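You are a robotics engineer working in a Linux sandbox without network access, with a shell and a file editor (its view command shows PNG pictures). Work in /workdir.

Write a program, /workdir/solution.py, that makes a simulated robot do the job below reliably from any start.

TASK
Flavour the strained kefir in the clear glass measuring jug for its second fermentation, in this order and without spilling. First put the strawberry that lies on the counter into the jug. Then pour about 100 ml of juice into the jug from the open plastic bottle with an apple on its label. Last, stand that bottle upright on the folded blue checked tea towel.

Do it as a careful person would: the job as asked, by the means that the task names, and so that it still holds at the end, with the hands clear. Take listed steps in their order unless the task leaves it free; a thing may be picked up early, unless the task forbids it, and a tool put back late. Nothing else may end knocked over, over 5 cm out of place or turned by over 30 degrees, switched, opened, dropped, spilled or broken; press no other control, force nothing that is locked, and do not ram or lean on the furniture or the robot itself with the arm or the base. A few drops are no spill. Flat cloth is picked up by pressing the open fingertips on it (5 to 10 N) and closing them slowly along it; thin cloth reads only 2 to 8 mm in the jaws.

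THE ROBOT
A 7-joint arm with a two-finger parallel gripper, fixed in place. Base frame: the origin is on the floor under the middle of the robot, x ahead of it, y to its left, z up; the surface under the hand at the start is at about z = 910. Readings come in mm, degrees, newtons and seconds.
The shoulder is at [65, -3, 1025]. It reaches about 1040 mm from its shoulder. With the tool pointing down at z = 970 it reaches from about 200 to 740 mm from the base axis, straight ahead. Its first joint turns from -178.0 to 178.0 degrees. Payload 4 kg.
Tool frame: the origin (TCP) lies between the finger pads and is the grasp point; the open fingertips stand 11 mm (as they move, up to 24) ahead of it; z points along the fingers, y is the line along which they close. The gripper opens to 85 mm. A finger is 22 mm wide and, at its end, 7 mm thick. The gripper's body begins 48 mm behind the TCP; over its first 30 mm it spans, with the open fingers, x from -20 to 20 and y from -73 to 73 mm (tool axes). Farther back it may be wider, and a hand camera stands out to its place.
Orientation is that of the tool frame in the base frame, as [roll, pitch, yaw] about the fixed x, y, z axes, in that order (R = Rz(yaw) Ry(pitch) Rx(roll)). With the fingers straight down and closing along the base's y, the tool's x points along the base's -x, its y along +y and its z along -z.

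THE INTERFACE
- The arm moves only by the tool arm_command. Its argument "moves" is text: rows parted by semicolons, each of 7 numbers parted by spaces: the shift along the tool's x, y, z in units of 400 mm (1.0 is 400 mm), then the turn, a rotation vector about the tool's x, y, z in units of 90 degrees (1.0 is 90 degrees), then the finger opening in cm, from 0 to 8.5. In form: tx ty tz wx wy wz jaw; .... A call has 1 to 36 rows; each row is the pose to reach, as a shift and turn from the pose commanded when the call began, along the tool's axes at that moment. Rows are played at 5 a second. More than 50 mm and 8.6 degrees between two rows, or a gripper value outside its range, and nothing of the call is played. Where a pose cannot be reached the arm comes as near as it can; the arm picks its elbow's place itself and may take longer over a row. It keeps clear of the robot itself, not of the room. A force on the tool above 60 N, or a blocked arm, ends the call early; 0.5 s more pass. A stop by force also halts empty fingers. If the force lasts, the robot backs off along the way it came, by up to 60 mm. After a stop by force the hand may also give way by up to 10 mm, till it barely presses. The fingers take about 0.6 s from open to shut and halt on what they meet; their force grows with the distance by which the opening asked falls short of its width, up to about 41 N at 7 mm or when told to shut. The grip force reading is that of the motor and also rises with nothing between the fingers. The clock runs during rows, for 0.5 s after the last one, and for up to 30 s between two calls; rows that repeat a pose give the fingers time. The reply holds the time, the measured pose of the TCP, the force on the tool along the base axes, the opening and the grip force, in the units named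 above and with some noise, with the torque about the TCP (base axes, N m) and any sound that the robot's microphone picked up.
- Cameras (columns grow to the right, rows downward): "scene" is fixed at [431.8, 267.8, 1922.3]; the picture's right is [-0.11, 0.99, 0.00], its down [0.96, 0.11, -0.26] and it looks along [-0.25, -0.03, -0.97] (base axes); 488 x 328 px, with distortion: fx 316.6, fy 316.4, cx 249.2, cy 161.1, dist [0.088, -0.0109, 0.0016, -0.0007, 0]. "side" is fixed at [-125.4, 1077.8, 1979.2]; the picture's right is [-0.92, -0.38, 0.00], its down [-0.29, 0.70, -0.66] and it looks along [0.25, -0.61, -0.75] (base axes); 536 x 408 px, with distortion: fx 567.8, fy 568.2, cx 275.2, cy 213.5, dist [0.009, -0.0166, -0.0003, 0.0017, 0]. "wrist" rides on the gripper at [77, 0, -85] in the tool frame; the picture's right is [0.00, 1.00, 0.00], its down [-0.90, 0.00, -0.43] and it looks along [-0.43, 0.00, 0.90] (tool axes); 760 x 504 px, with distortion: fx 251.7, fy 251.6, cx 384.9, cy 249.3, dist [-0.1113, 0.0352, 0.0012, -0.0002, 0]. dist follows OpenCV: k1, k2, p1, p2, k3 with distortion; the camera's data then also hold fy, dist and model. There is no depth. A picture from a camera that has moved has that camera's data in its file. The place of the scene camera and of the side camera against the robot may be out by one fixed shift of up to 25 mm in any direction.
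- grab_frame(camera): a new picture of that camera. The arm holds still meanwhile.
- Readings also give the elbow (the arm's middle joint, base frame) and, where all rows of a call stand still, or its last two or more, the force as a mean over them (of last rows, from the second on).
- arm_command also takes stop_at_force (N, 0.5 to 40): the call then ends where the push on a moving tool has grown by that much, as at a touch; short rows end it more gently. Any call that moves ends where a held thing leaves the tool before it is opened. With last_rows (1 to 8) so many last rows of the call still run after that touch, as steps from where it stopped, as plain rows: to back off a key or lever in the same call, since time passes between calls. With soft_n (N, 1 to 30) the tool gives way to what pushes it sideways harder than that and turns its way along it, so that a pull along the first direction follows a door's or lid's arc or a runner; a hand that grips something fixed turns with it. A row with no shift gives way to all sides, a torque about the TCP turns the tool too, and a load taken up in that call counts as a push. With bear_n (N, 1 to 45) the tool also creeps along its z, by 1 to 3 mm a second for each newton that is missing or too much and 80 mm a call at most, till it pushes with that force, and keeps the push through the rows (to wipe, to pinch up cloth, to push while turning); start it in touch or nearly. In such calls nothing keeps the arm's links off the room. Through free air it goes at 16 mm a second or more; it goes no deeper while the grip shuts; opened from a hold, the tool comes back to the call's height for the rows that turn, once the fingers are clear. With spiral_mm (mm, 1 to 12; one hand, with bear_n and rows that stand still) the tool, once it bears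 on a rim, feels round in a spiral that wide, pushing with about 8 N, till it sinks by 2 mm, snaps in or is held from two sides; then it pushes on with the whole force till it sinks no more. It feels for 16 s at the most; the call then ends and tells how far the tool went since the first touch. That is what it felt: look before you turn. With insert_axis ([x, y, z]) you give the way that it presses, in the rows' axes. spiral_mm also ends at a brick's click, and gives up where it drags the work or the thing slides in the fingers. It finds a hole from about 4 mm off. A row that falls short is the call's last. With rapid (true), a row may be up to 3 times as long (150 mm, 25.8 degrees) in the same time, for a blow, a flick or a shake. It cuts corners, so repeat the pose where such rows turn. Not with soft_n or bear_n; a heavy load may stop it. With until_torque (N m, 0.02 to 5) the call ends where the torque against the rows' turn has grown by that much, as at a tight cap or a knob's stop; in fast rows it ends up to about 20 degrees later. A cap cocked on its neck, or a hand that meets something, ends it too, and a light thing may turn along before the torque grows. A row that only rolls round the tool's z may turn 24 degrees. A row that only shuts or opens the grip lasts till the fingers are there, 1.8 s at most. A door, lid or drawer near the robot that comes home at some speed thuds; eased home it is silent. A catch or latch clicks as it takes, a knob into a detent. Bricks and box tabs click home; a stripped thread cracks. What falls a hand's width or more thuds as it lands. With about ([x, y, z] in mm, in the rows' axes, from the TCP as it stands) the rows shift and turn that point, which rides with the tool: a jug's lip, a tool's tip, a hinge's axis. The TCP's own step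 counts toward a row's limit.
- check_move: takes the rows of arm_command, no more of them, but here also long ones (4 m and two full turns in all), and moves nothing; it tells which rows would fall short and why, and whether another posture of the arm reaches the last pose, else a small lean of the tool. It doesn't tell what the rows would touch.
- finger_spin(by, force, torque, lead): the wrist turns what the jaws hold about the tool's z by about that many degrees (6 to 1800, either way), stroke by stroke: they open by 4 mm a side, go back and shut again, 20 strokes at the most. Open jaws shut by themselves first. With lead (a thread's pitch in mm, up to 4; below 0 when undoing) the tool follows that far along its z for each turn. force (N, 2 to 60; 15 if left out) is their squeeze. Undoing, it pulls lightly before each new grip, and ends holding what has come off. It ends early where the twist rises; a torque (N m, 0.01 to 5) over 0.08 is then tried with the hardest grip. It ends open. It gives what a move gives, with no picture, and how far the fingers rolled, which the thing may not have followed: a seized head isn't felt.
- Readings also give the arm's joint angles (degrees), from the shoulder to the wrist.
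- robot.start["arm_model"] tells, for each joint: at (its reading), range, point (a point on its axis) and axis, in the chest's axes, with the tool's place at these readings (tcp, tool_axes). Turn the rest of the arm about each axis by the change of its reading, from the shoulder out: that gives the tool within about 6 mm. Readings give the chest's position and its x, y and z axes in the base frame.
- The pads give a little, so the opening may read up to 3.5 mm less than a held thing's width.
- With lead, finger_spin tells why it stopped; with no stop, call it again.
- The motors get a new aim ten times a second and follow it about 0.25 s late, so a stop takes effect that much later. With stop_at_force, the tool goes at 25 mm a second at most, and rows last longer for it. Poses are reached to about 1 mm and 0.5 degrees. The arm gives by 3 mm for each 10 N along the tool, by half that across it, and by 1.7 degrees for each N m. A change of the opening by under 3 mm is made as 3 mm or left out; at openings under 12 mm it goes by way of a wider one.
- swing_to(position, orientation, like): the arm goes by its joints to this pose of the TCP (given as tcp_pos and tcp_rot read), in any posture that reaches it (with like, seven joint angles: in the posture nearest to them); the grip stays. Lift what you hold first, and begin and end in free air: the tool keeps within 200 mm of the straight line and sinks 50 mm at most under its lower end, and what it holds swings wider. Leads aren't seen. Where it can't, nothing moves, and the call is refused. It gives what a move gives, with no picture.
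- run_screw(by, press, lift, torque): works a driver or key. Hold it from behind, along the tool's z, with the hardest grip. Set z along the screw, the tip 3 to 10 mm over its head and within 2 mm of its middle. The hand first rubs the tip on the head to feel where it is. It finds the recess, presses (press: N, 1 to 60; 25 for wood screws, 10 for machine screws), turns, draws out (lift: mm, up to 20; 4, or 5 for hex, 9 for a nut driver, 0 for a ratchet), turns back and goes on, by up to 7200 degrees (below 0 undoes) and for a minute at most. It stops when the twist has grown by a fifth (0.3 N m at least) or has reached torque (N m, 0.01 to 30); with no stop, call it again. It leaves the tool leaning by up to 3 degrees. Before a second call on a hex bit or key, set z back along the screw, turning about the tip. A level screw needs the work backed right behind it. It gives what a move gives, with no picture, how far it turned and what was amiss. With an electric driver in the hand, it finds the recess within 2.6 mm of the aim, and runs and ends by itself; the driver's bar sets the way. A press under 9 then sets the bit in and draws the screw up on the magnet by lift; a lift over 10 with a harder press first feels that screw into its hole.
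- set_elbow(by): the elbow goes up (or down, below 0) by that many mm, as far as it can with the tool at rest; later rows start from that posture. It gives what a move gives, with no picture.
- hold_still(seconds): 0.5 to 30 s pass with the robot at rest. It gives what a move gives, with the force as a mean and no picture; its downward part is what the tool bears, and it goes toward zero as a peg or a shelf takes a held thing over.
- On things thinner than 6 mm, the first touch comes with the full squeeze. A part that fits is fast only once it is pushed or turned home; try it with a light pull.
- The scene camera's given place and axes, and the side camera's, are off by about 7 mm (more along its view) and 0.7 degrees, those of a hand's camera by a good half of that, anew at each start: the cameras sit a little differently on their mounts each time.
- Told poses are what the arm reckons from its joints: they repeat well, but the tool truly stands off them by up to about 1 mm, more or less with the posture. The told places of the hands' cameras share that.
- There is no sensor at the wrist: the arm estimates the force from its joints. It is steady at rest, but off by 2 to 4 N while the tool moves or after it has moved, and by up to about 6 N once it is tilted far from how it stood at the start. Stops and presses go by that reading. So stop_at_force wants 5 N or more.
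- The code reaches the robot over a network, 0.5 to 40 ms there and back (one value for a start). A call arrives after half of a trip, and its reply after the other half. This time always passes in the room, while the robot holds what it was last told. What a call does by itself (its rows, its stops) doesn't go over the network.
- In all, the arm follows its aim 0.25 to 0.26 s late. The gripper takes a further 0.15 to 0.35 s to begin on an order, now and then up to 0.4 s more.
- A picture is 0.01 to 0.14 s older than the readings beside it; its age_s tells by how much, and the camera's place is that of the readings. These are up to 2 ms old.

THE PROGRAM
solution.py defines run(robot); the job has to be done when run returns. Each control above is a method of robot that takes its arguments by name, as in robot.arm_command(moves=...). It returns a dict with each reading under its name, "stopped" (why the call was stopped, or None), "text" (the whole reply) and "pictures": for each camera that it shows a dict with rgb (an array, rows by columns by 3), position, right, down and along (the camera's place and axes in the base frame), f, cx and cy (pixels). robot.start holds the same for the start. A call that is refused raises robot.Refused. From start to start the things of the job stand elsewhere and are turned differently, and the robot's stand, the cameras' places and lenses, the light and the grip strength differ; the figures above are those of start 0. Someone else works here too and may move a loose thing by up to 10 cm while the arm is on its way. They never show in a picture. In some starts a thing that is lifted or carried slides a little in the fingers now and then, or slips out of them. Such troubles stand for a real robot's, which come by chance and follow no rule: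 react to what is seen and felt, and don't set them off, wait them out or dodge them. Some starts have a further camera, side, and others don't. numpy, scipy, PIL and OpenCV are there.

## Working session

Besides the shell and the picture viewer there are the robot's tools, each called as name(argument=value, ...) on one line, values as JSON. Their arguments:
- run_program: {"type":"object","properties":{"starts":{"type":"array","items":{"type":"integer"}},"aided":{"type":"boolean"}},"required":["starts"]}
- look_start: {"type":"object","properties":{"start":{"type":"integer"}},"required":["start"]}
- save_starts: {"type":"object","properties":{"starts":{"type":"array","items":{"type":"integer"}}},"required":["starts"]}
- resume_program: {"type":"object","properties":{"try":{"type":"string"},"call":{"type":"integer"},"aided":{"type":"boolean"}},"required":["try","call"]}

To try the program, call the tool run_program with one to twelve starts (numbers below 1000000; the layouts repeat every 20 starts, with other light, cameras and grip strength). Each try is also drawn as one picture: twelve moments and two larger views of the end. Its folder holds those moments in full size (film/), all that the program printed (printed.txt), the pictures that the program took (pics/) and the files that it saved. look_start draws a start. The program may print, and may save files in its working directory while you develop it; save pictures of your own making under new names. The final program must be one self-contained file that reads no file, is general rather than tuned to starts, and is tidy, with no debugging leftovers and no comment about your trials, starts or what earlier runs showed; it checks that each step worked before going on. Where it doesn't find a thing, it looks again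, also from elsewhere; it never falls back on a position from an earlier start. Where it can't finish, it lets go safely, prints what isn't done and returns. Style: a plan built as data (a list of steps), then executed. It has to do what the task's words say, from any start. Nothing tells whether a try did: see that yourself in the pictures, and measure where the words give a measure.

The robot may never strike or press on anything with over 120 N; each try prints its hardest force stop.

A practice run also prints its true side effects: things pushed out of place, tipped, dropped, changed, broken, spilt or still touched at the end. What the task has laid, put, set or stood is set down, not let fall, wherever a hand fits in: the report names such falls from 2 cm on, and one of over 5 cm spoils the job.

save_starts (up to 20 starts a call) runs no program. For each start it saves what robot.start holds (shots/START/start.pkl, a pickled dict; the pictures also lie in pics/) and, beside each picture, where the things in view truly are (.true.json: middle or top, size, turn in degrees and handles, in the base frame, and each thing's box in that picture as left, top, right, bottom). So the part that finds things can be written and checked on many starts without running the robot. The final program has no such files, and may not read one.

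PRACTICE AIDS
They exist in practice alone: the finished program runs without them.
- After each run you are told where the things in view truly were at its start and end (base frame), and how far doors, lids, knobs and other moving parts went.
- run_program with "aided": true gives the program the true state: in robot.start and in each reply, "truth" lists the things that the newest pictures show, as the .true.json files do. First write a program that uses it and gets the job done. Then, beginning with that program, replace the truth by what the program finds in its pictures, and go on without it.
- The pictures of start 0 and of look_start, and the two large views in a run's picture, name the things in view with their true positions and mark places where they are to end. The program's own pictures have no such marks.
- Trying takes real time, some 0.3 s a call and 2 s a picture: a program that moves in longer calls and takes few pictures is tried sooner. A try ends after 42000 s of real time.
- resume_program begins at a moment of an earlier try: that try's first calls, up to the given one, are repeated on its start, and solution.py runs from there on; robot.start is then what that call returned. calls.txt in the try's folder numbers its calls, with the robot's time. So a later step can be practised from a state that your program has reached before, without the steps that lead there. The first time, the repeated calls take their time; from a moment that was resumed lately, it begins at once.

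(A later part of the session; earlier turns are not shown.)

```bash
cd /workdir && cat src/10_head.py src/20_arm.py
```

```text
"""Flavour the kefir: strawberry into the jug, 100 ml of juice after it, bottle onto the tea towel.

Lengths are in mm, angles in degrees, forces in N and volumes in ml. Places are in the base frame.
"""
import itertools
from collections import namedtuple

import cv2
import numpy as np
from scipy.optimize import least_squares, minimize
from scipy.spatial.transform import Rotation

UP = np.array([0.0, 0.0, 1.0])
NOMINAL_COUNTER = 910.0
JUICE_WANTED = 100.0

BERRY_MIDDLE = 15.0
JUG_HEIGHT, JUG_RADIUS = 96.0, 62.0
KEFIR_HEIGHT, KEFIR_RADIUS = 45.0, 45.7
BOTTLE_HEIGHT, BOTTLE_HALF, BOTTLE_CORNER, MOUTH_RADIUS = 233.0, 37.0, 18.0, 14.0
LABEL_TOP = 133.0
RING_HEIGHT, RING_RADIUS = 217.0, 20.0
TOWEL_HEIGHT, TOWEL_SIDE = 17.0, 154.0

# Outlines for keeping clear: upright cylinders, each as (radius, height).
JUG_OUTLINE = ((92.0, JUG_HEIGHT), (112.0, 85.0))
BOTTLE_OUTLINE = ((45.0, 160.0), (34.0, 190.0), (23.0, BOTTLE_HEIGHT))
MAST = (-59.0, 174.0, 35.0, 1600.0)

GRIP_HEIGHT = 122.0
OPEN = 85.0


class Setback(Exception):
    """A step did not work, and may be tried again."""


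class DeadEnd(Exception):
    """The job cannot go on."""


# ---------------------------------------------------------------- geometry

def unit(v):
    v = np.asarray(v, float)
    return v / np.linalg.norm(v, axis=-1, keepdims=True)


def heading(angle):
    return np.array([np.cos(np.radians(angle)), np.sin(np.radians(angle)), 0.0])


def bearing(v):
    return float(np.degrees(np.arctan2(v[1], v[0])))


def wrap(angle):
    return (angle + 180.0) % 360.0 - 180.0


def shortfall(value, wanted):
    return np.maximum(0.0, wanted - value)


def apart(a, b):
    """The level distance between two places."""
    return float(np.hypot(a[0] - b[0], a[1] - b[1]))


def pose(position=(0, 0, 0), rotation=None):
    matrix = np.eye(4)
    matrix[:3, 3] = position
    if rotation is not None:
        matrix[:3, :3] = rotation
    return matrix


def turn(axis, angle):
    """A pose that turns about the x, y or z axis."""
    return pose(rotation=cv2.Rodrigues(np.eye(3)["xyz".index(axis)] * np.radians(angle))[0])


def shifted(start, by):
    return pose(by) @ start


def carry(frame, points):
    return np.asarray(points, float) @ frame[:3, :3].T + frame[:3, 3]


def aimed(position, azimuth, dip):
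    """The tool pointing along an azimuth and dipped below the horizon, its camera on the upper side."""
    level = pose(rotation=[[0, 0, 1], [0, -1, 0], [1, 0, 0]])
    return pose(position) @ turn("z", azimuth) @ turn("y", dip) @ level


def between(start, end, step=40.0, angle=7.0):
    """Poses along the straight way from one pose to another, without the first."""
    spin = cv2.Rodrigues(start[:3, :3].T @ end[:3, :3])[0].ravel()
    way = end[:3, 3] - start[:3, 3]
    count = int(max(1, np.ceil(np.linalg.norm(way) / step), np.ceil(np.degrees(np.linalg.norm(spin)) / angle)))
    return [pose(start[:3, 3] + way * share, start[:3, :3] @ cv2.Rodrigues(spin * share)[0])
            for share in np.arange(1, count + 1) / count]


def through(start, waypoints, step=40.0, angle=7.0):
    ends = [start, *waypoints]
    return [p for a, b in zip(ends, ends[1:]) for p in between(a, b, step, angle)]


def rounded_square(half, corner, count=48):
    """Points round a square with rounded corners, and the outward normals there."""
    side, arc = 2 * (half - corner), np.pi * corner / 2
    quarter, along = np.divmod((np.arange(count) + 0.5) / count * 4 * (side + arc), side + arc)
    bend = np.maximum(along - side, 0) / corner
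    normal = np.exp(1j * bend)
    point = (half - corner) * (1 - 1j) + 1j * np.minimum(along, side) + corner * normal
    point, normal = point * 1j ** quarter, normal * 1j ** quarter
    return (np.column_stack([point.real, point.imag, np.zeros(count)]),
            np.column_stack([normal.real, normal.imag, np.zeros(count)]))


def circle(radius, count=48):
    return radius * np.array([heading(a) for a in np.arange(count) * 360 / count])


def hand_balls(jaw):
    """The hand as balls (x, y, z, radius) in the tool frame."""
    tip = np.interp(jaw, [0, 35, 68, 85], [24, 20, 15, 11])
    knuckle = np.interp(jaw, [0, 35, 85], [35, 50, 73])
    balls = [(0, 0, -70, 24), (-42, 0, -104, 24), (80, 0, -103, 22)]
    balls += [(0, 0, z, 41) for z in range(-130, -290, -30)]
    for s in (-1, 1):
        balls += [(x, s * (jaw / 2 + 5), z, 8) for x in (-5, 5) for z in np.linspace(tip - 8, -24, 4)]
        balls += [(x, s * (knuckle - 10), tip - 52, 13) for x in (-8, 8)]
        balls += [(x, s * 55, z, 14) for x in (-8, 8) for z in (tip - 75, tip - 97)]
        balls += [(0, s * (jaw / 4 + 12), -48, 20), (0, s * 26, -82, 22), (58, s * 26, -156, 26)]
    return np.array(balls, float)


def bottle_half(height):
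    """Half the bottle's width at a height."""
    return np.interp(height, [150, 205], [BOTTLE_HALF, RING_RADIUS])


def bottle_balls():
    """The bottle's skin as small balls in its own frame: origin under its middle, z up."""
    points = np.vstack([rounded_square(bottle_half(z), BOTTLE_CORNER, 16)[0] + z * UP
                        for z in np.linspace(0, BOTTLE_HEIGHT, 20)])
    return np.column_stack([points, np.ones(len(points))])


def moved_balls(frame, balls):
    return np.column_stack([carry(frame, balls[:, :3]), balls[:, 3]])


def gap_to(balls, cylinders):
    """The least gap between balls and upright cylinders (x, y, radius, top)."""
    least = np.inf
    for x, y, radius, top in cylinders:
        out, over = np.hypot(balls[:, 0] - x, balls[:, 1] - y) - radius, balls[:, 2] - top
        gap = np.hypot(np.maximum(out, 0), np.maximum(over, 0)) + np.minimum(np.maximum(out, over), 0)
        least = min(least, (gap - balls[:, 3]).min())
    return least


# ---------------------------------------------------------------- the arm

class Kinematics:
    """The arm's joints, from the model that the robot gives at the start."""

    def __init__(self, start):
        model = start["arm_model"]
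        chest = pose(start["chest position"], np.transpose(start["chest axes"]))
        self.rest = np.array(model["at"], float)
        self.low, self.high = np.array(model["range"], float).T
        self.points = carry(chest, model["point"])
        self.axes = unit(np.array(model["axis"]) @ chest[:3, :3].T)
        self.tool = chest @ pose(model["tcp"], Rotation.from_matrix(np.transpose(model["tool_axes"])).as_matrix())
        self.base = self.points[0] * [1, 1, 0]

    def forward(self, joints):
        """The tool's pose, and each joint's place and axis."""
        rotation, shift, points, axes = np.eye(3), np.zeros(3), [], []
        for point, axis, angle in zip(self.points, self.axes, np.radians(joints - self.rest)):
            points.append(rotation @ point + shift)
            axes.append(rotation @ axis)
            rotation = rotation @ cv2.Rodrigues(axis * angle)[0]
            shift = points[-1] - rotation @ point
        return pose(shift, rotation) @ self.tool, np.array(points), np.array(axes)

    def inverse(self, goal, joints):
        """Joint angles near the given ones that reach a pose, whatever their limits, or None."""
        joints, ease = np.array(joints, float), np.array([1, 1, 0.3, 1, 1, 1, 1])
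        for _ in range(30):
            tool, points, axes = self.forward(joints)
            spin = cv2.Rodrigues(goal[:3, :3] @ tool[:3, :3].T)[0].ravel()
            error = np.concatenate([goal[:3, 3] - tool[:3, 3], 300 * spin])
            size = np.linalg.norm(error)
            if size < 0.5:
                return joints
            jacobian = np.vstack([np.cross(axes, tool[:3, 3] - points).T, 300 * axes.T]) * ease
            change = jacobian.T @ np.linalg.solve(jacobian @ jacobian.T + 100 * np.eye(6), error * min(1, 200 / size))
            joints += np.degrees(change * ease)
        return None

    def margin(self, joints):
        """How far the joints stay from their limits, and the elbow from being straight."""
        joints = np.atleast_2d(joints)
        return float(min((joints - self.low).min(), (self.high - joints).min(), (joints[:, 3].min() - 12) / 2))

    def posture(self, goal, wrist_up=False):
        """Joint angles for a pose with the elbow up and the wrist bent down or up, or None."""
        wrist = goal[:3, 3] - 310 * goal[:3, 2] - self.base
        seed = np.array([bearing(wrist), 25, 0, 100 if wrist_up else 75, 0, 0, 0], float)
        forearm = self.forward(seed)[0]
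        first, bend, last = Rotation.from_matrix(forearm[:3, :3].T @ goal[:3, :3]).as_euler("ZYZ", degrees=True)
        seed[4:] = (180 - first, bend, 180 - last)
        joints = self.inverse(goal, seed)
        if joints is None:
            return None
        if (joints[5] < 0) != wrist_up:
            joints[4:] = (joints[4] + 180, -joints[5], joints[6] + 180)
        return self.inverse(goal, wrap(joints))

    def follow(self, poses, joints):
        """The joint angles along a row of poses, or None where one is out of reach."""
        track = []
        for goal in poses:
            joints = self.inverse(goal, joints)
            if joints is None or self.margin(joints) < 0:
                return None
            track.append(joints)
        return np.array(track)

    def balls(self, joints, in_hand):
        """The arm from the elbow on, with the balls that ride on the tool."""
        tool, points, _ = self.forward(joints)
        forearm = np.linspace(points[3], points[5], 7)
        return np.vstack([np.column_stack([forearm, np.full(7, 54.0)]), moved_balls(tool, in_hand)])


class Arm:
    """Moves the robot and keeps its newest readings."""

    def __init__(self, robot):
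        self.robot = robot
        self.model = Kinematics(robot.start)
        self.reading = robot.start
        self.aim = self.measured()
        self.jaw = OPEN

    def measured(self):
        rotation = Rotation.from_euler("xyz", self.reading["tcp_rot"], degrees=True)
        return pose(self.reading["tcp_pos"], rotation.as_matrix())

    @property
    def joints(self):
        return np.array(self.reading["joint angles"], float)

    def rows(self, poses, jaws):
        lines = []
        for goal, jaw in zip(poses, jaws):
            step = np.linalg.inv(self.aim) @ goal
            spin = Rotation.from_matrix(step[:3, :3]).as_rotvec(degrees=True)
            lines.append(" ".join(f"{v:.5f}" for v in (*step[:3, 3] / 400, *spin / 90, jaw / 10)))
        return "; ".join(lines)

    def play(self, poses, **options):
        """Goes through the poses. Returns whether the last one was reached."""
        for first in range(0, len(poses), 36):
            part = poses[first:first + 36]
            self.reading = self.robot.arm_command(moves=self.rows(part, [self.jaw] * len(part)), **options)
            if self.reading["stopped"] or "out of reach" in self.reading["text"]:
                self.aim = self.measured()
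                return False
            self.aim = part[-1]
        return True

    def move(self, *waypoints, step=40.0, angle=7.0, **options):
        """Goes straight from waypoint to waypoint. Returns whether the last one was reached."""
        return self.play(through(self.aim, waypoints, step, angle), **options)

    def must_move(self, *waypoints, **options):
        if not self.move(*waypoints, **options):
            raise Setback(f"the arm did not get through ({self.reading['stopped'] or 'out of reach'})")

    def set_jaw(self, *openings):
        self.reading = self.robot.arm_command(moves=self.rows([self.aim] * len(openings), openings))
        self.jaw = openings[-1]

    def wait(self, seconds):
        self.reading = self.robot.hold_still(seconds=seconds)

    def swing(self, joints):
        """Goes to the joint angles in stretches so short that the way is the straight one in joint space.

        Returns False where the robot finds no way.
        """
        stops = np.linspace(self.joints, joints, 1 + int(np.ceil(np.abs(joints - self.joints).max() / 50)))
        for before, like in zip(stops, stops[1:]):
            goal = self.model.forward(like)[0]
            angles = Rotation.from_matrix(goal[:3, :3]).as_euler("xyz", degrees=True)
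            try:
                self.reading = self.robot.swing_to(position=goal[:3, 3].tolist(), orientation=angles.tolist(),
                                                   like=like.tolist())
            except self.robot.Refused:
                poses = through(self.aim, [self.model.forward(q)[0] for q in np.linspace(before, like, 13)[1:]])
                if before[5] * like[5] < 100 or not self.reaches(poses):
                    return False
                self.must_move(*poses)
            if self.reading["stopped"]:
                self.aim = self.measured()
                raise Setback(f"the arm was stopped ({self.reading['stopped']})")
            self.aim = goal
        return True

    def reaches(self, poses):
        rows = self.rows(poses[:36], [self.jaw] * 36)
        return len(poses) <= 36 and "fall short" not in self.robot.check_move(moves=rows)["text"]

    def gap(self, track, in_hand, cylinders):
        """The least gap to the cylinders along a row of joint angles."""
        return min(gap_to(self.model.balls(joints, in_hand), cylinders) for joints in track)

    def routes(self, goal, cylinders, wanted=35.0):
        """Ways in joint space to the goal that keep clear: direct, or leaning back from the shoulder."""
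        start, in_hand = self.joints, hand_balls(self.jaw)
        wanted = min(wanted, self.gap([start, goal], in_hand, cylinders) - 6)
        lean = np.eye(7)[1]
        for first, last in sorted(itertools.product((0, 12, 25, 40), repeat=2), key=sum):
            stops = [start, start - first * lean, goal - last * lean, goal]
            track = [joints for a, b in zip(stops, stops[1:])
                     for joints in np.linspace(a, b, 2 + int(np.abs(a - b).max() / 3))]
            if self.gap(track, in_hand, cylinders) >= wanted:
                yield [b for a, b in zip(stops, stops[1:]) if np.abs(a - b).max() > 0.2]

    def travel(self, goal, cylinders):
        """Takes the hand through free air to the goal's joint angles."""
        for _ in range(3):
            before = self.joints
            for route in self.routes(goal, cylinders):
                if all(self.swing(joints) for joints in route):
                    return
                if np.abs(self.joints - before).max() > 1:
                    break
        raise Setback("no free way for the arm")
```

```bash
cd /workdir && cat src/30_view.py src/35_calib.py
```

```text
# ---------------------------------------------------------------- pictures

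class Rig:
    """What the survey tells of the set-up: the camera's seat on the hand, the counter's height and its hue."""

    def __init__(self):
        self.mount, self.counter, self.hue = np.eye(4), NOMINAL_COUNTER, np.zeros(2)


class View:
    """One picture of the hand's camera. Balls (in the base frame) mark what hides part of it."""

    def __init__(self, picture, rig, balls):
        self.rig = rig
        axes = Rotation.from_matrix(np.transpose([picture["right"], picture["down"], picture["along"]]))
        self.told = pose(picture["position"], axes.as_matrix())
        self.lens = np.array([[picture["f"], 0, picture["cx"]], [0, picture.get("fy", picture["f"]), picture["cy"]],
                              [0, 0, 1.0]])
        self.distortion = np.array(picture.get("dist", np.zeros(5)), float)
        logs = np.log(cv2.GaussianBlur(np.asarray(picture["rgb"], np.float32), (0, 0), 0.6) + 6)
        self.light, self.ratios = logs.mean(axis=2), logs[..., :2] - logs[..., 1:]
        self.free = self.clear_of(balls)

    @property
    def frame(self):
        return self.told @ self.rig.mount

    @property
    def place(self):
        return self.frame[:3, 3]

    @property
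    def red(self):
        """Red over green, as against the counter."""
        return self.ratios[..., 0] - float(self.rig.hue[0])

    @property
    def yellow(self):
        """Green over blue, as against the counter."""
        return self.ratios[..., 1] - float(self.rig.hue[1])

    @property
    def warm(self):
        """Red over blue, as against the counter."""
        return self.red + self.yellow

    def clear_of(self, balls):
        """Which pixels look past the balls."""
        height, width = self.light.shape
        pixels = np.stack(np.meshgrid(np.arange(2, width, 4), np.arange(2, height, 4)), -1)
        offsets = balls[:, :3] - self.place
        sine = (balls[:, 3] + 3) / np.linalg.norm(offsets, axis=1)
        ahead = (sine < 1) & (offsets @ self.frame[:3, 2] > 20)
        cosine = self.rays(pixels) @ unit(offsets[ahead]).T
        free = (cosine < np.sqrt(1 - sine[ahead] ** 2)).all(axis=1).reshape(pixels.shape[:2])
        return cv2.resize(free.astype(np.uint8), (width, height), interpolation=cv2.INTER_NEAREST)

    def project(self, points):
        local = carry(np.linalg.inv(self.frame), points)
        depth = np.maximum(local[..., 2], 1e-3)
        x, y = np.clip(local[..., 0] / depth, -2.5, 2.5), np.clip(local[..., 1] / depth, -2.5, 2.5)
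        k1, k2, p1, p2, k3 = self.distortion
        r2 = x * x + y * y
        bend = np.maximum(1 + r2 * (k1 + r2 * (k2 + r2 * k3)), 0.6)
        u = x * bend + 2 * p1 * x * y + p2 * (r2 + 2 * x * x)
        v = y * bend + p1 * (r2 + 2 * y * y) + 2 * p2 * x * y
        return np.stack([u, v], -1) * self.lens.diagonal()[:2] + self.lens[:2, 2]

    def straightened(self, pixels):
        """The pixels' rays in the camera's own axes."""
        flat = cv2.undistortPointsIter(np.asarray(pixels, float).reshape(-1, 1, 2), self.lens, self.distortion,
                                       None, None, (cv2.TERM_CRITERIA_COUNT, 20, 0)).reshape(-1, 2)
        return unit(np.column_stack([flat, np.ones(len(flat))]))

    def rays(self, pixels):
        return self.straightened(pixels) @ self.frame[:3, :3].T

    def sample(self, image, points):
        """An image's values at the points (rows by columns by 3), and which of them are in sight."""
        pixels = self.project(points).astype(np.float32)
        seen = cv2.remap(self.free, pixels, None, cv2.INTER_NEAREST) > 0
        return cv2.remap(image, pixels, None, cv2.INTER_LINEAR, borderMode=cv2.BORDER_REPLICATE), seen


class Patch:
    """A square of the counter as a grid: columns along x, rows along y."""

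    def __init__(self, middle, half, step, counter):
        steps = np.arange(-half, half + step / 2, step)
        x, y = np.meshgrid(middle[0] + steps, middle[1] + steps)
        self.points, self.step = np.stack([x, y, np.full_like(x, counter)], -1), step
        self.wanted = np.ones(x.shape, bool)

    def at(self, row, column):
        return self.points[0, 0] + self.step * np.array([column, row, 0])

    def within(self, middle, radius):
        return np.linalg.norm(self.points[..., :2] - middle[:2], axis=2) < radius

    def lifted(self, view, image, height):
        """An image as it would lie at a height over the patch, and where that is in sight."""
        return view.sample(image, self.points + height * UP)

    def band(self, inner, outer):
        """A ring-shaped kernel that sums to one, and the direction of each of its cells from the middle."""
        steps = np.arange(-np.ceil(outer / self.step), np.ceil(outer / self.step) + 1) * self.step
        offsets = steps[None, :] + 1j * steps[:, None]
        radius = np.abs(offsets)
        weights = np.clip(np.minimum(radius - inner if inner else np.inf, outer - radius) / self.step + 0.5, 0, 1)
        return weights / weights.sum(), np.angle(offsets)

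    @staticmethod
    def spread(image, kernel):
        return cv2.filter2D(image.astype(np.float32), -1, kernel, borderType=cv2.BORDER_CONSTANT)

    def mean(self, values, seen, inner, outer):
        """The mean of what is seen in a ring round each point. It fades where little of the ring is seen."""
        kernel = self.band(inner, outer)[0]
        return self.spread(values * seen, kernel) / np.maximum(self.spread(seen, kernel), 0.6)

    def roundness(self, view, height, inner, outer, order):
        """How well the edges at a height follow a ring round each point: bright outside (order 1) or any (order 2)."""
        light, seen = self.lifted(view, view.light, height)
        slope = cv2.Sobel(light, -1, 1, 0) + 1j * cv2.Sobel(light, -1, 0, 1)
        seen = cv2.erode(seen.astype(np.uint8), np.ones((3, 3)))
        edges = seen * (slope / np.hypot(np.abs(slope), 0.25 * self.step)) ** order
        kernel, angle = self.band(inner, outer)
        total = (self.spread(edges.real, kernel * np.cos(order * angle))
                 + self.spread(edges.imag, kernel * np.sin(order * angle)))
        return total / np.sqrt(np.maximum(self.spread(seen, kernel), 0.4))

    def peak(self, scores):
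        """The place of the best score, and that score."""
        place, score = summit(scores)
        return self.at(*place), score


def summit(image):
    """The row and column of an image's highest point, finer than its pixels, and its height."""
    peak = np.unravel_index(np.argmax(image), image.shape)
    place = np.array(peak, float)
    for axis, line in enumerate((image[:, peak[1]], image[peak[0]])):
        if 0 < peak[axis] < len(line) - 1:
            before, top, after = line[peak[axis] - 1:peak[axis] + 2]
            place[axis] += (after - before) / (2 * (2 * top - before - after) + 1e-9)
    return place, float(image[peak])


def ramp(values, low, high):
    return np.clip((values - low) / (high - low), 0, 1)


def matches(first, second, counter):
    """Pixels of two views that show the same spots of the counter's speckle."""
    patch = Patch((first.place + second.place) / 2, 560, 2.0, counter)
    maps, both = [], True
    for view in (first, second):
        light, seen = patch.lifted(view, view.light, 0)
        maps.append(light - cv2.GaussianBlur(light, (0, 0), 5))
        both = both & seen & patch.within(view.place, 1.5 * (view.place[2] - counter))
    half, slack = 16, 14
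    both = cv2.erode(both.astype(np.uint8), np.ones((2 * half + 9, 2 * half + 9)))
    here, there = [], []
    for row, column in itertools.product(range(half + slack, len(both) - half - slack, 24), repeat=2):
        if not both[row, column]:
            continue
        spot, area = (image[row - size:row + size + 1, column - size:column + size + 1]
                      for image, size in zip(maps, (half, half + slack)))
        place, likeness = summit(cv2.matchTemplate(area, spot, cv2.TM_CCOEFF_NORMED))
        if likeness > 0.65 and np.abs(place - slack).max() < slack - 1:
            here.append(patch.at(row, column))
            there.append(patch.at(*(place - slack + (row, column))))
    return first.project(np.reshape(here, (-1, 3))), second.project(np.reshape(there, (-1, 3)))


def calibrate(rig, views):
    """Sets the rig so that the views agree on the counter."""
    pairs, hues = [], []
    for first, second in itertools.combinations(views, 2):
        here, there = matches(first, second, rig.counter)
        if len(here) > 4:
            pairs.append((first.told, first.straightened(here), second.told, second.straightened(there)))
            hues.append(cv2.remap(cv2.blur(first.ratios, (9, 9)), here[None].astype(np.float32), None, 0)[0])
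    if not pairs:
        raise Setback("the counter is not in view")

    def unpack(x):
        return pose(x[:3], Rotation.from_rotvec(x[3:6], degrees=True).as_matrix()), NOMINAL_COUNTER + x[6]

    def on_counter(frame, rays, height):
        rays = rays @ frame[:3, :3].T
        return frame[:2, 3] + rays[:, :2] * ((height - frame[2, 3]) / rays[:, 2:])

    def misfit(x):
        mount, height = unpack(x)
        gaps = [on_counter(first @ mount, here, height) - on_counter(second @ mount, there, height)
                for first, here, second, there in pairs]
        return np.concatenate([*(gap.ravel() for gap in gaps), np.tile(x / [4, 4, 4, 0.5, 0.5, 0.5, 1], 12)])

    rough = least_squares(misfit, np.zeros(7), loss="soft_l1").x
    rig.mount, rig.counter = unpack(least_squares(misfit, rough, loss="cauchy").x)
    rig.hue = np.median(np.vstack(hues), axis=0)
```

```bash
cd /workdir && cat src/40_find.py
```

```text
# ---------------------------------------------------------------- finding the things

Thing = namedtuple("Thing", "place yaw")


def pooled(views, patch, scores):
    """The views' scores over a patch as one: a view counts where it sees the counter steeply."""
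    total, weight = 0.0, 0.0
    for view in views:
        steep = ramp(unit(view.place - patch.points)[..., 2], 0.35, 0.85)
        share = steep * patch.spread(patch.lifted(view, view.light, KEFIR_HEIGHT)[1], patch.band(0, 30)[0])
        if share.max() > 0.05:
            total, weight = total + share * scores(view, patch), weight + share
    return np.where(patch.wanted, total / np.maximum(weight, 0.25 if len(views) == 1 else 1.3), 0.0)


def by_nearness(views, place):
    return sorted(views, key=lambda view: np.linalg.norm(view.place - place))


def blob_at(mask, patch, place):
    """The points of the mask's connected part that lies nearest to a place."""
    labels = cv2.connectedComponents(mask.astype(np.uint8))[1]
    distance = np.where(mask, np.linalg.norm(patch.points - place, axis=2), np.inf)
    return mask & (labels == labels.flat[np.argmin(distance)])


def berry_scores(view, patch):
    """A red spot of a strawberry's size with nothing red round it."""
    red, seen = patch.lifted(view, ramp(view.red, 0.45, 0.9), BERRY_MIDDLE)
    return patch.mean(red, seen, 0, 14) - 2 * patch.mean(red, seen, 29, 38)


def find_berry(views, patch):
    """The middle of the red outline, and the direction from there to the green leaves."""
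    place, score = patch.peak(pooled(views, patch, berry_scores))
    if score < 0.25:
        return None
    close = Patch(place, 45, 0.5, place[2])
    view = max(views, key=lambda view: berry_scores(view, close)[90, 90] * unit(view.place - place)[2] ** 2)
    red, seen = close.lifted(view, view.red, BERRY_MIDDLE)
    body = blob_at(seen & (red > 0.55), close, place)
    if body.sum() * close.step ** 2 < 250:
        return None
    outline = cv2.convexHull(close.points[body][:, :2].astype(np.float32))
    moments = cv2.moments(outline)
    place = np.array([moments["m10"] / moments["m00"], moments["m01"] / moments["m00"], place[2]])
    green = close.lifted(view, ramp(view.yellow - view.red, 0.3, 0.7) * (view.red < -0.15), BERRY_MIDDLE)[0]
    green = green * seen * close.within(place, 30)
    leaves = np.tensordot(green, close.points, 2) / max(green.sum(), 1)
    return Thing(place, bearing(leaves - close.points[body].mean(axis=0)) if green.sum() > 8 else None)


def towel_scores(view, patch):
    """A blue area of the towel's size with nothing blue round it."""
    blue, seen = patch.lifted(view, ramp(-view.warm, 0.75, 1.05), TOWEL_HEIGHT)
    return patch.mean(blue, seen, 0, 90) - patch.mean(blue, seen, 120, 140)


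def find_towel(views, patch):
    """The square of the towel's size that covers most of the blue and none of the counter."""
    place, score = patch.peak(pooled(views, patch, towel_scores))
    if score < 0.2:
        return None
    close = Patch(place, 180, 2.0, place[2])

    def cloth(view, area):
        cool, seen = area.lifted(view, ramp(-view.warm, 0.2, 0.7), TOWEL_HEIGHT - 3)
        return seen * (cool - 0.5)

    evidence, fits = pooled(views, close, cloth), []
    for yaw in range(0, 90, 3):
        square = np.zeros((121, 121), np.float32)
        cv2.fillConvexPoly(square, np.round(cv2.boxPoints(((60, 60), (TOWEL_SIDE / 2,) * 2, yaw))).astype(int), 1)
        fits.append((*close.peak(close.spread(evidence, square / square.sum())), yaw))
    place, score, yaw = max(fits, key=lambda fit: fit[1])
    return Thing(place, yaw) if score > 0.15 else None


def jug_scores(view, patch, rise=0.0):
    """The dark disc of the kefir, with the rings of the glass rim above it."""
    level, radius = KEFIR_HEIGHT + rise, KEFIR_RADIUS + rise / 7
    light, seen = patch.lifted(view, view.light - np.median(view.light[view.free > 0]), level)
    darker = patch.mean(light, seen, radius + 3, radius + 12) - patch.mean(light, seen, radius - 16, radius - 2)
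    disc = patch.roundness(view, level, radius - 2, radius + 2, 1)
    rim = patch.roundness(view, JUG_HEIGHT - 4, JUG_RADIUS - 10, JUG_RADIUS, 2)
    grey = patch.mean(*patch.lifted(view, label_colour(view), level), 0, radius)
    return (np.minimum(disc, 2.5 * rim) + 1.5 * np.minimum(rim, disc) + 0.5 * np.clip(darker, 0, 0.35)
            - shortfall(0.3 - grey, 0))


def find_jug(views, patch, rise=0.0):
    place, score = patch.peak(pooled(views, patch, lambda view, area: jug_scores(view, area, rise)))
    return Thing(place, None) if score > 0.62 else None


def bottle_scores(view, patch):
    """The yellow ring at the neck, with the white label under it."""
    yellow, seen = patch.lifted(view, ring_colour(view), RING_HEIGHT)
    ring = patch.mean(yellow, seen, RING_RADIUS - 3, RING_RADIUS + 1) - np.maximum(
        patch.mean(yellow, seen, 0, RING_RADIUS - 9), patch.mean(yellow, seen, RING_RADIUS + 5, RING_RADIUS + 11))
    white, seen = patch.lifted(view, label_colour(view), LABEL_TOP - 10)
    label = patch.mean(white, seen, BOTTLE_HALF - 1, BOTTLE_HALF + 5) - patch.mean(white, seen, 0, 20)
    return ring + 0.3 * label


def ring_colour(view):
    return ramp(view.yellow - np.abs(view.red), -0.1, 0.7)


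def label_colour(view):
    return ramp(-view.warm, 0.1, 0.45)


class BottleFit:
    """Rates poses of the bottle by how well its ring and the top edge of its label match a view."""

    def __init__(self, view):
        self.view, self.ring, self.label = view, ring_colour(view), label_colour(view)

    def contrast(self, image, poses, points, offsets):
        """For each pose, the image's mean at the points less its mean at the points shifted by the offsets."""
        spots = np.einsum("nij,mj->nmi", poses[:, :3, :3], np.vstack([points, *(points + o for o in offsets)]))
        values, seen = self.view.sample(image, spots + poses[:, None, :3, 3])
        values, seen = (a.reshape(len(poses), -1, len(points)) for a in (values, seen))
        return ((values[:, 0] - values[:, 1:].mean(axis=1)) * seen.all(axis=1)).mean(axis=1)

    def parts(self, poses, slack):
        ring = circle(RING_RADIUS - 0.5, 32)
        flanks = [(3 + slack) * UP, -(3 + slack) * UP, ring * (slack + 1) / RING_RADIUS]
        edge, outward = rounded_square(BOTTLE_HALF - 1, BOTTLE_CORNER)
        return (self.contrast(self.ring, poses, ring + RING_HEIGHT * UP, flanks),
                self.contrast(self.label, poses, edge + (LABEL_TOP - slack) * UP, [2 * slack * UP]),
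                self.contrast(self.label, poses, edge - slack * outward + (LABEL_TOP - 8) * UP, [2 * slack * outward]))

    def scores(self, poses, slack):
        return sum(self.parts(poses, slack))

    def best(self, posed, spans):
        """The parameters of the best pose, sought in ever finer grids within their spans, and its score."""
        middle, spans = np.zeros(len(spans)), np.array(spans, float)
        for count, slack in ((11, 4.0), (7, 2.5), (5, 1.5), (5, 1.0)):
            trials = middle + spans * np.array(list(itertools.product(np.linspace(-1, 1, count), repeat=len(spans))))
            scores = self.scores(np.array([posed(*trial) for trial in trials]), slack)
            middle, spans = trials[np.argmax(scores)], spans * 2.4 / (count - 1)
        return middle, float(self.scores(posed(*middle)[None], 2.5)[0])


def track_bottle(view, near, turn_span=15.0):
    """The bottle where it stands close to a known pose, or None."""
    (x, y, yaw), score = BottleFit(view).best(
        lambda x, y, yaw: pose(near.place + (x, y, 0)) @ turn("z", near.yaw + yaw), (14, 14, turn_span))
    track_bottle.score = score
    return Thing(near.place + (x, y, 0), near.yaw + yaw) if score > 0.3 else None


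def find_bottle(views, patch):
    place, score = patch.peak(pooled(views, patch, bottle_scores))
    if score < 0.1:
        return None
    aslant = sorted(views, key=lambda view: abs(unit(view.place - place - LABEL_TOP * UP)[2] - 0.8))
    return next(filter(None, (track_bottle(view, Thing(place, 0.0), 45.0) for view in aslant)), None)


def ring_middle(view, bottle):
    """The middle of the neck's ring in the frame of a nearby pose of the bottle, from its outline, or None."""
    eye = carry(np.linalg.inv(bottle), view.place)
    mask = cv2.morphologyEx((ring_colour(view) > 0.6).astype(np.uint8), cv2.MORPH_OPEN, np.ones((3, 3)))
    count, labels, stats, _ = cv2.connectedComponentsWithStats(mask)
    for label in sorted(range(1, count), key=lambda label: -stats[label, cv2.CC_STAT_WIDTH])[:4]:
        rays = view.rays(np.argwhere(labels == label)[:, ::-1]) @ bottle[:3, :3]
        across = np.arctan2(rays[:, 1], rays[:, 0])
        middle, half = (across.max() + across.min()) / 2, np.ptp(across) / 2 + 0.002
        distance, front = RING_RADIUS / np.sin(half), rays[np.abs(across - middle) < half / 2]
        rise = np.median(front[:, 2] / np.hypot(front[:, 0], front[:, 1])) * (distance - RING_RADIUS)
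        place = eye + distance * heading(np.degrees(middle)) + rise * UP
        if abs(place[1]) < 8 and np.linalg.norm(place - RING_HEIGHT * UP) < 50:
            return place
    return None


def held_bottle(view, tool, held):
    """The bottle's pose in the tool frame, as it has slid or swivelled between the pads, or None."""
    ring = ring_middle(view, tool @ held)
    if ring is None:
        return None
    pitches = np.arange(-12, 12.1, 0.5)
    poses = np.array([held @ pose(ring * (1, 0, 1)) @ turn("y", pitch) @ pose(-RING_HEIGHT * UP) for pitch in pitches])
    scores = BottleFit(view).parts(tool @ poses, 1.5)[1]
    held_bottle.dbg = ring, scores
    return poses[np.argmax(scores - 0.01 * np.abs(pitches))]


def juice_level(view, bottle):
    """The height of the juice in the upright bottle: where the far edge of its dark surface lies."""
    heights = np.arange(45, 185, 0.25)
    edge, outward = rounded_square(1.0, BOTTLE_CORNER / BOTTLE_HALF, 96)
    far = edge[outward[:, 0] > 0.3]
    points = bottle_half(heights)[:, None, None] * far * 0.97 + heights[:, None, None] * UP
    light, seen = view.sample(view.light, carry(bottle, points))
    warm = view.sample(view.warm, carry(bottle, points))[0]
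    return heights, light, warm


FINDERS = {"bottle": find_bottle, "jug": find_jug, "towel": find_towel, "strawberry": find_berry}
```

```bash
cd /workdir && cat src/50_gauge.py src/60_job.py
```

```text
# ---------------------------------------------------------------- measuring the juice

class Gauge:
    """Adds up the juice that leaves the bottle, from the weight it loses while the arm stands still.

    Each move shifts the force reading, so the flow across a move is taken from the flows before and after it.
    """

    ML_PER_NEWTON = 1000 / 9.81 / 1.04

    def __init__(self):
        self.stretches = []

    def moved(self):
        self.stretches.append([])

    def add(self, clock, force):
        stretch = self.stretches[-1]
        if stretch and np.hypot(*(np.array(force[:2]) - stretch[-1][2:])) > 0.05:
            self.stretches[-1] = stretch = stretch if len(stretch) > 2 else []
            if stretch:
                self.moved()
        self.stretches[-1].append(np.array([clock, force[2] * self.ML_PER_NEWTON, *force[:2]]))

    @staticmethod
    def slope(samples):
        return max(0.0, np.polyfit([s[0] for s in samples], [s[1] for s in samples], 1)[0])

    @property
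    def volume(self):
        total, before = 0.0, None
        for stretch in (s for s in self.stretches if len(s) > 1):
            flow = self.slope(stretch[:3])
            if before:
                total += (stretch[0][0] - before[-1][0]) * (0.35 * self.slope(before[-3:]) + 0.7 * flow)
            total += stretch[-1][1] - stretch[0][1]
            before = stretch
            if total < 4 and flow < 1.0:
                total = 0.0
        return total

    @property
    def flow(self):
        return self.slope(self.stretches[-1][-3:])

    def final(self):
        return self.volume + 0.8 * self.flow

    def enough(self, wanted):
        return len(self.stretches[-1]) > 2 and self.final() + 0.5 * self.flow >= wanted

    def sluggish(self, wanted):
        return len(self.stretches[-1]) > 2 and self.flow < min(4.0, 1.0 + (wanted - self.volume) / 12)


# ---------------------------------------------------------------- the job

Option = namedtuple("Option", "cost joints poses")

CAMERA = pose((77, 0, -85)) @ turn("y", -25.5) @ turn("z", 90)


def looking_at(target, distance, azimuth, dip):
    """The tool's pose that shows the target a little above the picture's middle, clear of the fingers."""
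    sight = turn("z", azimuth) @ turn("y", dip) @ [1, 0, 0, 0]
    facing = aimed((0, 0, 0), azimuth, dip - 17)
    return shifted(facing, target - distance * sight[:3] - (facing @ CAMERA)[:3, 3])


def bottle_hold(pitch):
    """The tool's pose in the bottle's frame, so far back that the palm stays clear of the bottle."""
    return aimed((0.6 * (8 - pitch), 0, GRIP_HEIGHT), 0, pitch)


class Job:
    """What is known of the things, and the steps that deal with them."""

    def __init__(self, robot):
        self.robot = robot
        self.arm = Arm(robot)
        self.model = self.arm.model
        self.mount = np.eye(4)
        self.counter = NOMINAL_COUNTER
        self.things = {}
        self.held = None
        self.poured = 0.0

    # ---- looking

    def in_hand(self, jaw=None):
        """The hand, and the bottle if it is held, as balls in the tool frame."""
        balls = hand_balls(self.arm.jaw if jaw is None else jaw)
        return balls if self.held is None else np.vstack([balls, moved_balls(self.held, bottle_balls())])

    def look(self):
        picture = self.robot.grab_frame(camera="wrist")["pictures"]["wrist"]
        return View(picture, self.mount, moved_balls(self.arm.measured(), hand_balls(self.arm.jaw)))

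    def obstacles(self, *but, floor=0.0):
        """The counter and the tall things on it as cylinders, but for those named."""
        cylinders = [MAST] if "counter" in but else [MAST, (0, 0, 5000, self.counter + floor)]
        for name, outline in (("jug", JUG_OUTLINE), ("bottle", BOTTLE_OUTLINE)):
            if name in self.things and name not in but:
                x, y, z = self.things[name].place
                cylinders += [(x, y, radius, z + height) for radius, height in outline]
        return cylinders

    def outward(self, place):
        return bearing(place - self.model.base)

    def option(self, poses, cost, cylinders, in_hand, wrist_up=False, joints=None, room=25.0):
        """Rates a row of tool poses by the joints' margins and the gaps to the obstacles, or gives None."""
        gap = min(gap_to(moved_balls(p, in_hand), cylinders) for p in poses)
        if gap < 2:
            return None
        first = self.model.posture(poses[0], wrist_up) if joints is None else joints
        track = None if first is None else self.model.follow(poses, first)
        if track is None:
            return None
        gap, margin = self.arm.gap(track, in_hand, cylinders), self.model.margin(track)
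        if gap < 2 or margin < 3:
            return None
        effort = np.abs(track[0] - self.arm.joints).max() / 30
        return Option(cost + effort + 2 * shortfall(gap, room) + 2 * shortfall(margin, 18), track[0], poses)

    @staticmethod
    def best(options, purpose):
        options = [option for option in options if option]
        if not options:
            raise Setback(f"no way to {purpose}")
        return min(options, key=lambda option: option.cost)

    def view_from(self, target, distance, dip, aside=0.0):
        """Takes the empty hand to where it sees the target, and gives the picture."""
        cylinders = self.obstacles()
        choice = self.best(
            (self.option([looking_at(target, distance + further, self.outward(target) + aside + off, dip - flatter)],
                         abs(off) / 3 + flatter + further / 5, cylinders, self.in_hand(), room=60)
             for off in (0, -25, 25, -50, 50) for flatter in (0, 15) for further in (0, 60, 120)), "look")
        self.arm.travel(choice.joints, cylinders)
        return self.look()

    def survey(self):
        """Looks over the counter from high up, works out how the hand's camera sits, and finds the things."""
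        start = self.robot.start
        views = [View(start["pictures"]["wrist"], balls=moved_balls(self.arm.measured(), hand_balls(OPEN)))]
        above = self.obstacles(floor=BOTTLE_HEIGHT + 20)
        azimuths = np.array([-40, -6, 28, 62])
        for azimuth in azimuths if self.outward(self.arm.aim[:3, 3]) < 20 else azimuths[::-1]:
            spot = self.model.base + 500 * heading(azimuth) + self.counter * UP
            self.arm.travel(self.model.posture(looking_at(spot, 500, azimuth, 80)), above)
            views.append(self.look())
        self.mount, self.counter = calibrate(views, self.counter)
        for view in views:
            view.mount = self.mount
        for name, find in FINDERS.items():
            self.things[name] = find(views, self.counter)

    def update(self, name, view):
        """Finds a thing anew near where it was. Gives how far off it is now, or None if it isn't seen."""
        before = self.things[name]
        found = FINDERS[name]([view], self.counter, before.place)
        if found is None:
            return None
        self.things[name] = found
        return apart(found.place, before.place)

    # ---- the strawberry

    def berry_grasp(self):
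        """From a hover down onto the strawberry, the fingers across its widest part where there is room."""
        berry = self.things["strawberry"]
        widest = berry.place + BERRY_MIDDLE * UP + 4 * heading(berry.yaw)
        cylinders, balls = self.obstacles("counter"), hand_balls(56)
        options = []
        for twist, flip, lean, tilt in itertools.product((0, -20, 20, -45, 45, 90), (0, 180),
                                                         (0, 12, -12, 24, -24, 36), (0, -8, 8)):
            grasp = aimed(widest, berry.yaw + twist + flip, 90 - lean) @ turn("x", tilt) @ pose((0, 0, -12))
            hover = shifted(grasp @ pose((0, 0, -50)), 50 * UP)
            poses = [hover, grasp @ pose((0, 0, -50)), grasp]
            options.append(self.option(poses, min(abs(twist), 45) * 0.6 + abs(lean) * 0.4 + abs(tilt), cylinders, balls))
        return self.best(options, "reach the strawberry")

    def pick_berry(self):
        self.arm.set_jaw(56)
        self.update("strawberry", self.view_from(self.things["strawberry"].place, 260, 80))
        choice = self.berry_grasp()
        self.arm.travel(choice.joints, self.obstacles())
        for goal in choice.poses:
            self.arm.must_move(goal, step=20)
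            self.update("strawberry", self.look())
        for width in np.arange(39, 20, -1.5):
            self.arm.set_jaw(width + 3.5, width)
            if self.arm.reading["grip_force"] > 2.2:
                break
        self.arm.must_move(*choice.poses[-2::-1], step=20)
        self.look()

    def berry_release(self):
        """From a hover down into the jug, as deep as the knuckles allow."""
        rim = self.things["jug"].place + JUG_HEIGHT * UP
        options = []
        for yaw, lean in itertools.product(range(0, 360, 20), (0, 8, 16, 24, -8, -16)):
            release = aimed(rim, yaw, 90 - lean) @ pose((0, 0, 27))
            poses = [shifted(release, height * UP) for height in (105, 50, 0)]
            options.append(self.option(poses, abs(lean), self.obstacles("jug"), self.in_hand()))
        return self.best(options, "reach into the jug")

    def drop_berry(self):
        choice = self.berry_release()
        self.arm.travel(choice.joints, self.obstacles())
        self.update("jug", self.look())
        choice = self.berry_release()
        self.arm.must_move(*choice.poses[:2], step=20)
        self.look()
        self.arm.must_move(choice.poses[2], step=8)
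        self.arm.set_jaw(self.arm.jaw + 7)
        self.arm.wait(0.5)
        self.arm.must_move(choice.poses[0], step=15)
        self.look()
        self.arm.set_jaw(OPEN)
        self.update("jug", self.view_from(self.things["jug"].place + KEFIR_HEIGHT * UP, 260, 80))

    # ---- the bottle

    def bottle_grasp(self):
        """From behind or above to the bottle's side, the fingers on two of its flat faces."""
        bottle = self.things["bottle"]
        options = []
        for face, pitch in itertools.product(range(4), (10, 18, 26)):
            azimuth = bottle.yaw + 90 * face
            grasp = pose(bottle.place) @ turn("z", azimuth) @ bottle_hold(pitch)
            for back, rise in ((95, 20), (65, 85), (30, 135)):
                way = rise * UP - back * heading(azimuth)
                poses = [shifted(grasp, way + max(20, 110 - rise) * UP), shifted(grasp, way), shifted(grasp, way / 2),
                         grasp, shifted(grasp, 125 * UP)]
                options.append(self.option(poses, rise / 20 + (pitch - 10) / 2, self.obstacles("bottle"),
                                           hand_balls(OPEN), wrist_up=True))
        return self.best(options, "reach the bottle")

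    def grasp_bottle(self):
        self.update("bottle", self.view_from(self.things["bottle"].place + LABEL_TOP * UP, 270, 50))
        choice = self.bottle_grasp()
        self.arm.travel(choice.joints, self.obstacles())
        for goal in choice.poses[:-1]:
            self.arm.must_move(goal, step=15)
            self.update("bottle", self.look())
        self.arm.set_jaw(74, 62)
        self.held = np.linalg.inv(self.arm.aim) @ pose(self.things["bottle"].place) @ turn("z", bearing(self.arm.aim[:3, 2]))
        del self.things["bottle"]
        self.look()
        self.arm.must_move(shifted(self.arm.aim, 15 * UP), step=5)
        self.arm.must_move(choice.poses[-1], step=15)
        self.arm.wait(1.0)
        self.look()

    def tool_for(self, bottle):
        return bottle @ np.linalg.inv(self.held)

    def upright(self, place, azimuth):
        """The tool's pose that carries the bottle over a place, high enough to pass the jug."""
        return self.tool_for(pose((place[0], place[1], self.counter + JUG_HEIGHT + 29)) @ turn("z", azimuth))

    def way_to(self, goal):
        """Tool poses that carry the bottle round the robot, upright, and then into the goal."""
        ends = []
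        for tool in (self.arm.aim, goal):
            foot = tool @ self.held
            middle = carry(foot, GRIP_HEIGHT * UP)
            azimuth = self.outward(middle)
            ends.append((apart(middle, self.model.base), azimuth, wrap(bearing(foot[:3, 0]) - azimuth)))
        stops = [self.upright(self.model.base + radius * heading(azimuth), azimuth + aside)
                 for radius, azimuth, aside in np.linspace(*ends, 7)]
        return [*stops, goal]

    def carry_option(self, poses, cost, cylinders):
        """Rates carrying the bottle to the first of the poses and on through the others."""
        way = self.way_to(poses[0])
        option = self.option([*way, *poses[1:]], cost, cylinders, self.in_hand(), joints=self.arm.joints, room=12)
        return option and option._replace(poses=way)

    def peek(self, target):
        """Tips the held bottle a little, so that the camera sees past it to the target, and gives the picture."""
        options = []
        for aside, side in itertools.product((-80, -60, -40, -20, 20, 40, 60, 80), (-1, 1)):
            tool = self.tool_for(turn("z", self.outward(target) + aside) @ turn("y", 22) @ turn("x", -35 * side))
            camera = tool @ CAMERA
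            sight = camera[:3, :3] @ unit([-0.68 * side, -0.1, 1])
            height = camera[2, 3] - moved_balls(tool, self.in_hand())[:, 2].min() + JUG_HEIGHT + 25
            distance = (self.counter + height - target[2]) / -sight[2]
            goal = shifted(tool, target - distance * sight - camera[:3, 3])
            options.append(self.carry_option([goal], abs(aside) / 20, self.obstacles()))
        self.arm.must_move(*self.best(options, "look past the bottle").poses, step=25, angle=5)
        return self.look()

    def pouring_pose(self, azimuth, side, tilt):
        """The bottle tilted with its lip over the jug, as low as jug and counter allow."""
        jug = self.things["jug"].place
        toward = heading(azimuth + 90 * side)
        lip = pose(jug - toward * (15 + 2 * shortfall(tilt, 55))) @ turn("z", azimuth) @ turn("x", -side * tilt)
        tool = self.tool_for(lip @ pose((0, -side * MOUTH_RADIUS, -BOTTLE_HEIGHT)))
        x, y, z, size = moved_balls(tool, self.in_hand()).T
        lift = self.counter + 58 + size - z
        for radius, height in JUG_OUTLINE:
            outside = np.maximum(np.hypot(x - jug[0], y - jug[1]) - radius, 0)
            reach = size + 10
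            above = np.where(outside < reach, np.sqrt(np.maximum(reach ** 2 - outside ** 2, 0)), -3 * (outside - reach))
            lift = np.maximum(lift, jug[2] + height + above - z)
        return shifted(tool, lift.max() * UP)

    def pouring_stance(self):
        """The azimuth of the hand and the side to tip to, with the way there."""
        jug = self.things["jug"].place
        options = {}
        for aside, side in itertools.product((-75, -60, -45, -30, -15, 15, 30, 45, 60, 75), (-1, 1)):
            azimuth = self.outward(jug) + aside
            poses = [self.pouring_pose(azimuth, side, tilt) for tilt in (30, 45, 60, 75, 92)]
            options[azimuth, side] = self.carry_option(poses, abs(aside) / 15, self.obstacles())
        choice = self.best(options.values(), "pour")
        return next(stance for stance, option in options.items() if option is choice), choice.poses

    def pour(self):
        self.update("jug", self.peek(self.things["jug"].place + KEFIR_HEIGHT * UP))
        stance, way = self.pouring_stance()
        self.arm.must_move(*way, step=25, angle=5)
        self.arm.must_move(*(self.pouring_pose(*stance, tilt) for tilt in range(33, 61, 3)), step=20)
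        self.look()
        self.meter(lambda tilt: self.pouring_pose(*stance, tilt), 64)
        self.arm.must_move(*(self.pouring_pose(*stance, tilt) for tilt in range(57, 29, -3)), step=20)
        self.arm.must_move(self.way_to(self.arm.aim)[0], step=20, angle=4)
        self.arm.wait(1.5)
        self.look()

    def meter(self, tilted, tilt):
        gauge = Gauge()
        while tilt < 95:
            self.arm.must_move(tilted(tilt))
            gauge.moved()
            while True:
                self.arm.wait(0.5)
                gauge.add(self.arm.reading["clock"], self.arm.reading["mean force"])
                if gauge.enough(JUICE_WANTED - self.poured) or gauge.sluggish(JUICE_WANTED - self.poured):
                    break
            if gauge.enough(JUICE_WANTED - self.poured):
                break
            tilt += 2 if gauge.volume < 40 else 1
        self.arm.must_move(*(tilted(t) for t in np.linspace(tilt, 60, 6)[1:]))
        self.poured += gauge.final()

    def standing_way(self):
        towel = self.things["towel"].place
        options = {}
        for aside in (-85, -70, -55, -40, -25, 25, 40, 55, 70, 85):
            azimuth = self.outward(towel) + aside
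            down = self.tool_for(pose(towel + TOWEL_HEIGHT * UP) @ turn("z", azimuth))
            away = shifted(down, 10 * UP - 85 * heading(azimuth))
            poses = [self.upright(towel, azimuth), down, away, shifted(away, 80 * UP)]
            options[azimuth] = self.carry_option(poses, abs(aside) / 15, self.obstacles(floor=-20))
        choice = self.best(options.values(), "reach the towel")
        return next(azimuth for azimuth, option in options.items() if option is choice), choice.poses

    def stand_bottle(self):
        self.update("towel", self.peek(self.things["towel"].place + TOWEL_HEIGHT * UP))
        azimuth, way = self.standing_way()
        self.arm.must_move(*way, step=25, angle=5)
        self.look()
        down = self.tool_for(pose(self.things["towel"].place + TOWEL_HEIGHT * UP) @ turn("z", azimuth))
        self.arm.must_move(shifted(down, 20 * UP), step=15)
        self.arm.move(shifted(down, -15 * UP), step=2.5, stop_at_force=7)
        self.arm.wait(0.5)
        self.things["bottle"] = Thing((self.arm.aim @ self.held)[:3, 3], azimuth)
        self.arm.set_jaw(68, 74, OPEN)
        self.held = None
        self.arm.wait(0.5)
        away = shifted(self.arm.aim, 10 * UP - 85 * heading(azimuth))
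        self.arm.must_move(away, step=12)
        self.arm.must_move(shifted(away, 80 * UP), step=20)
        self.look()
```

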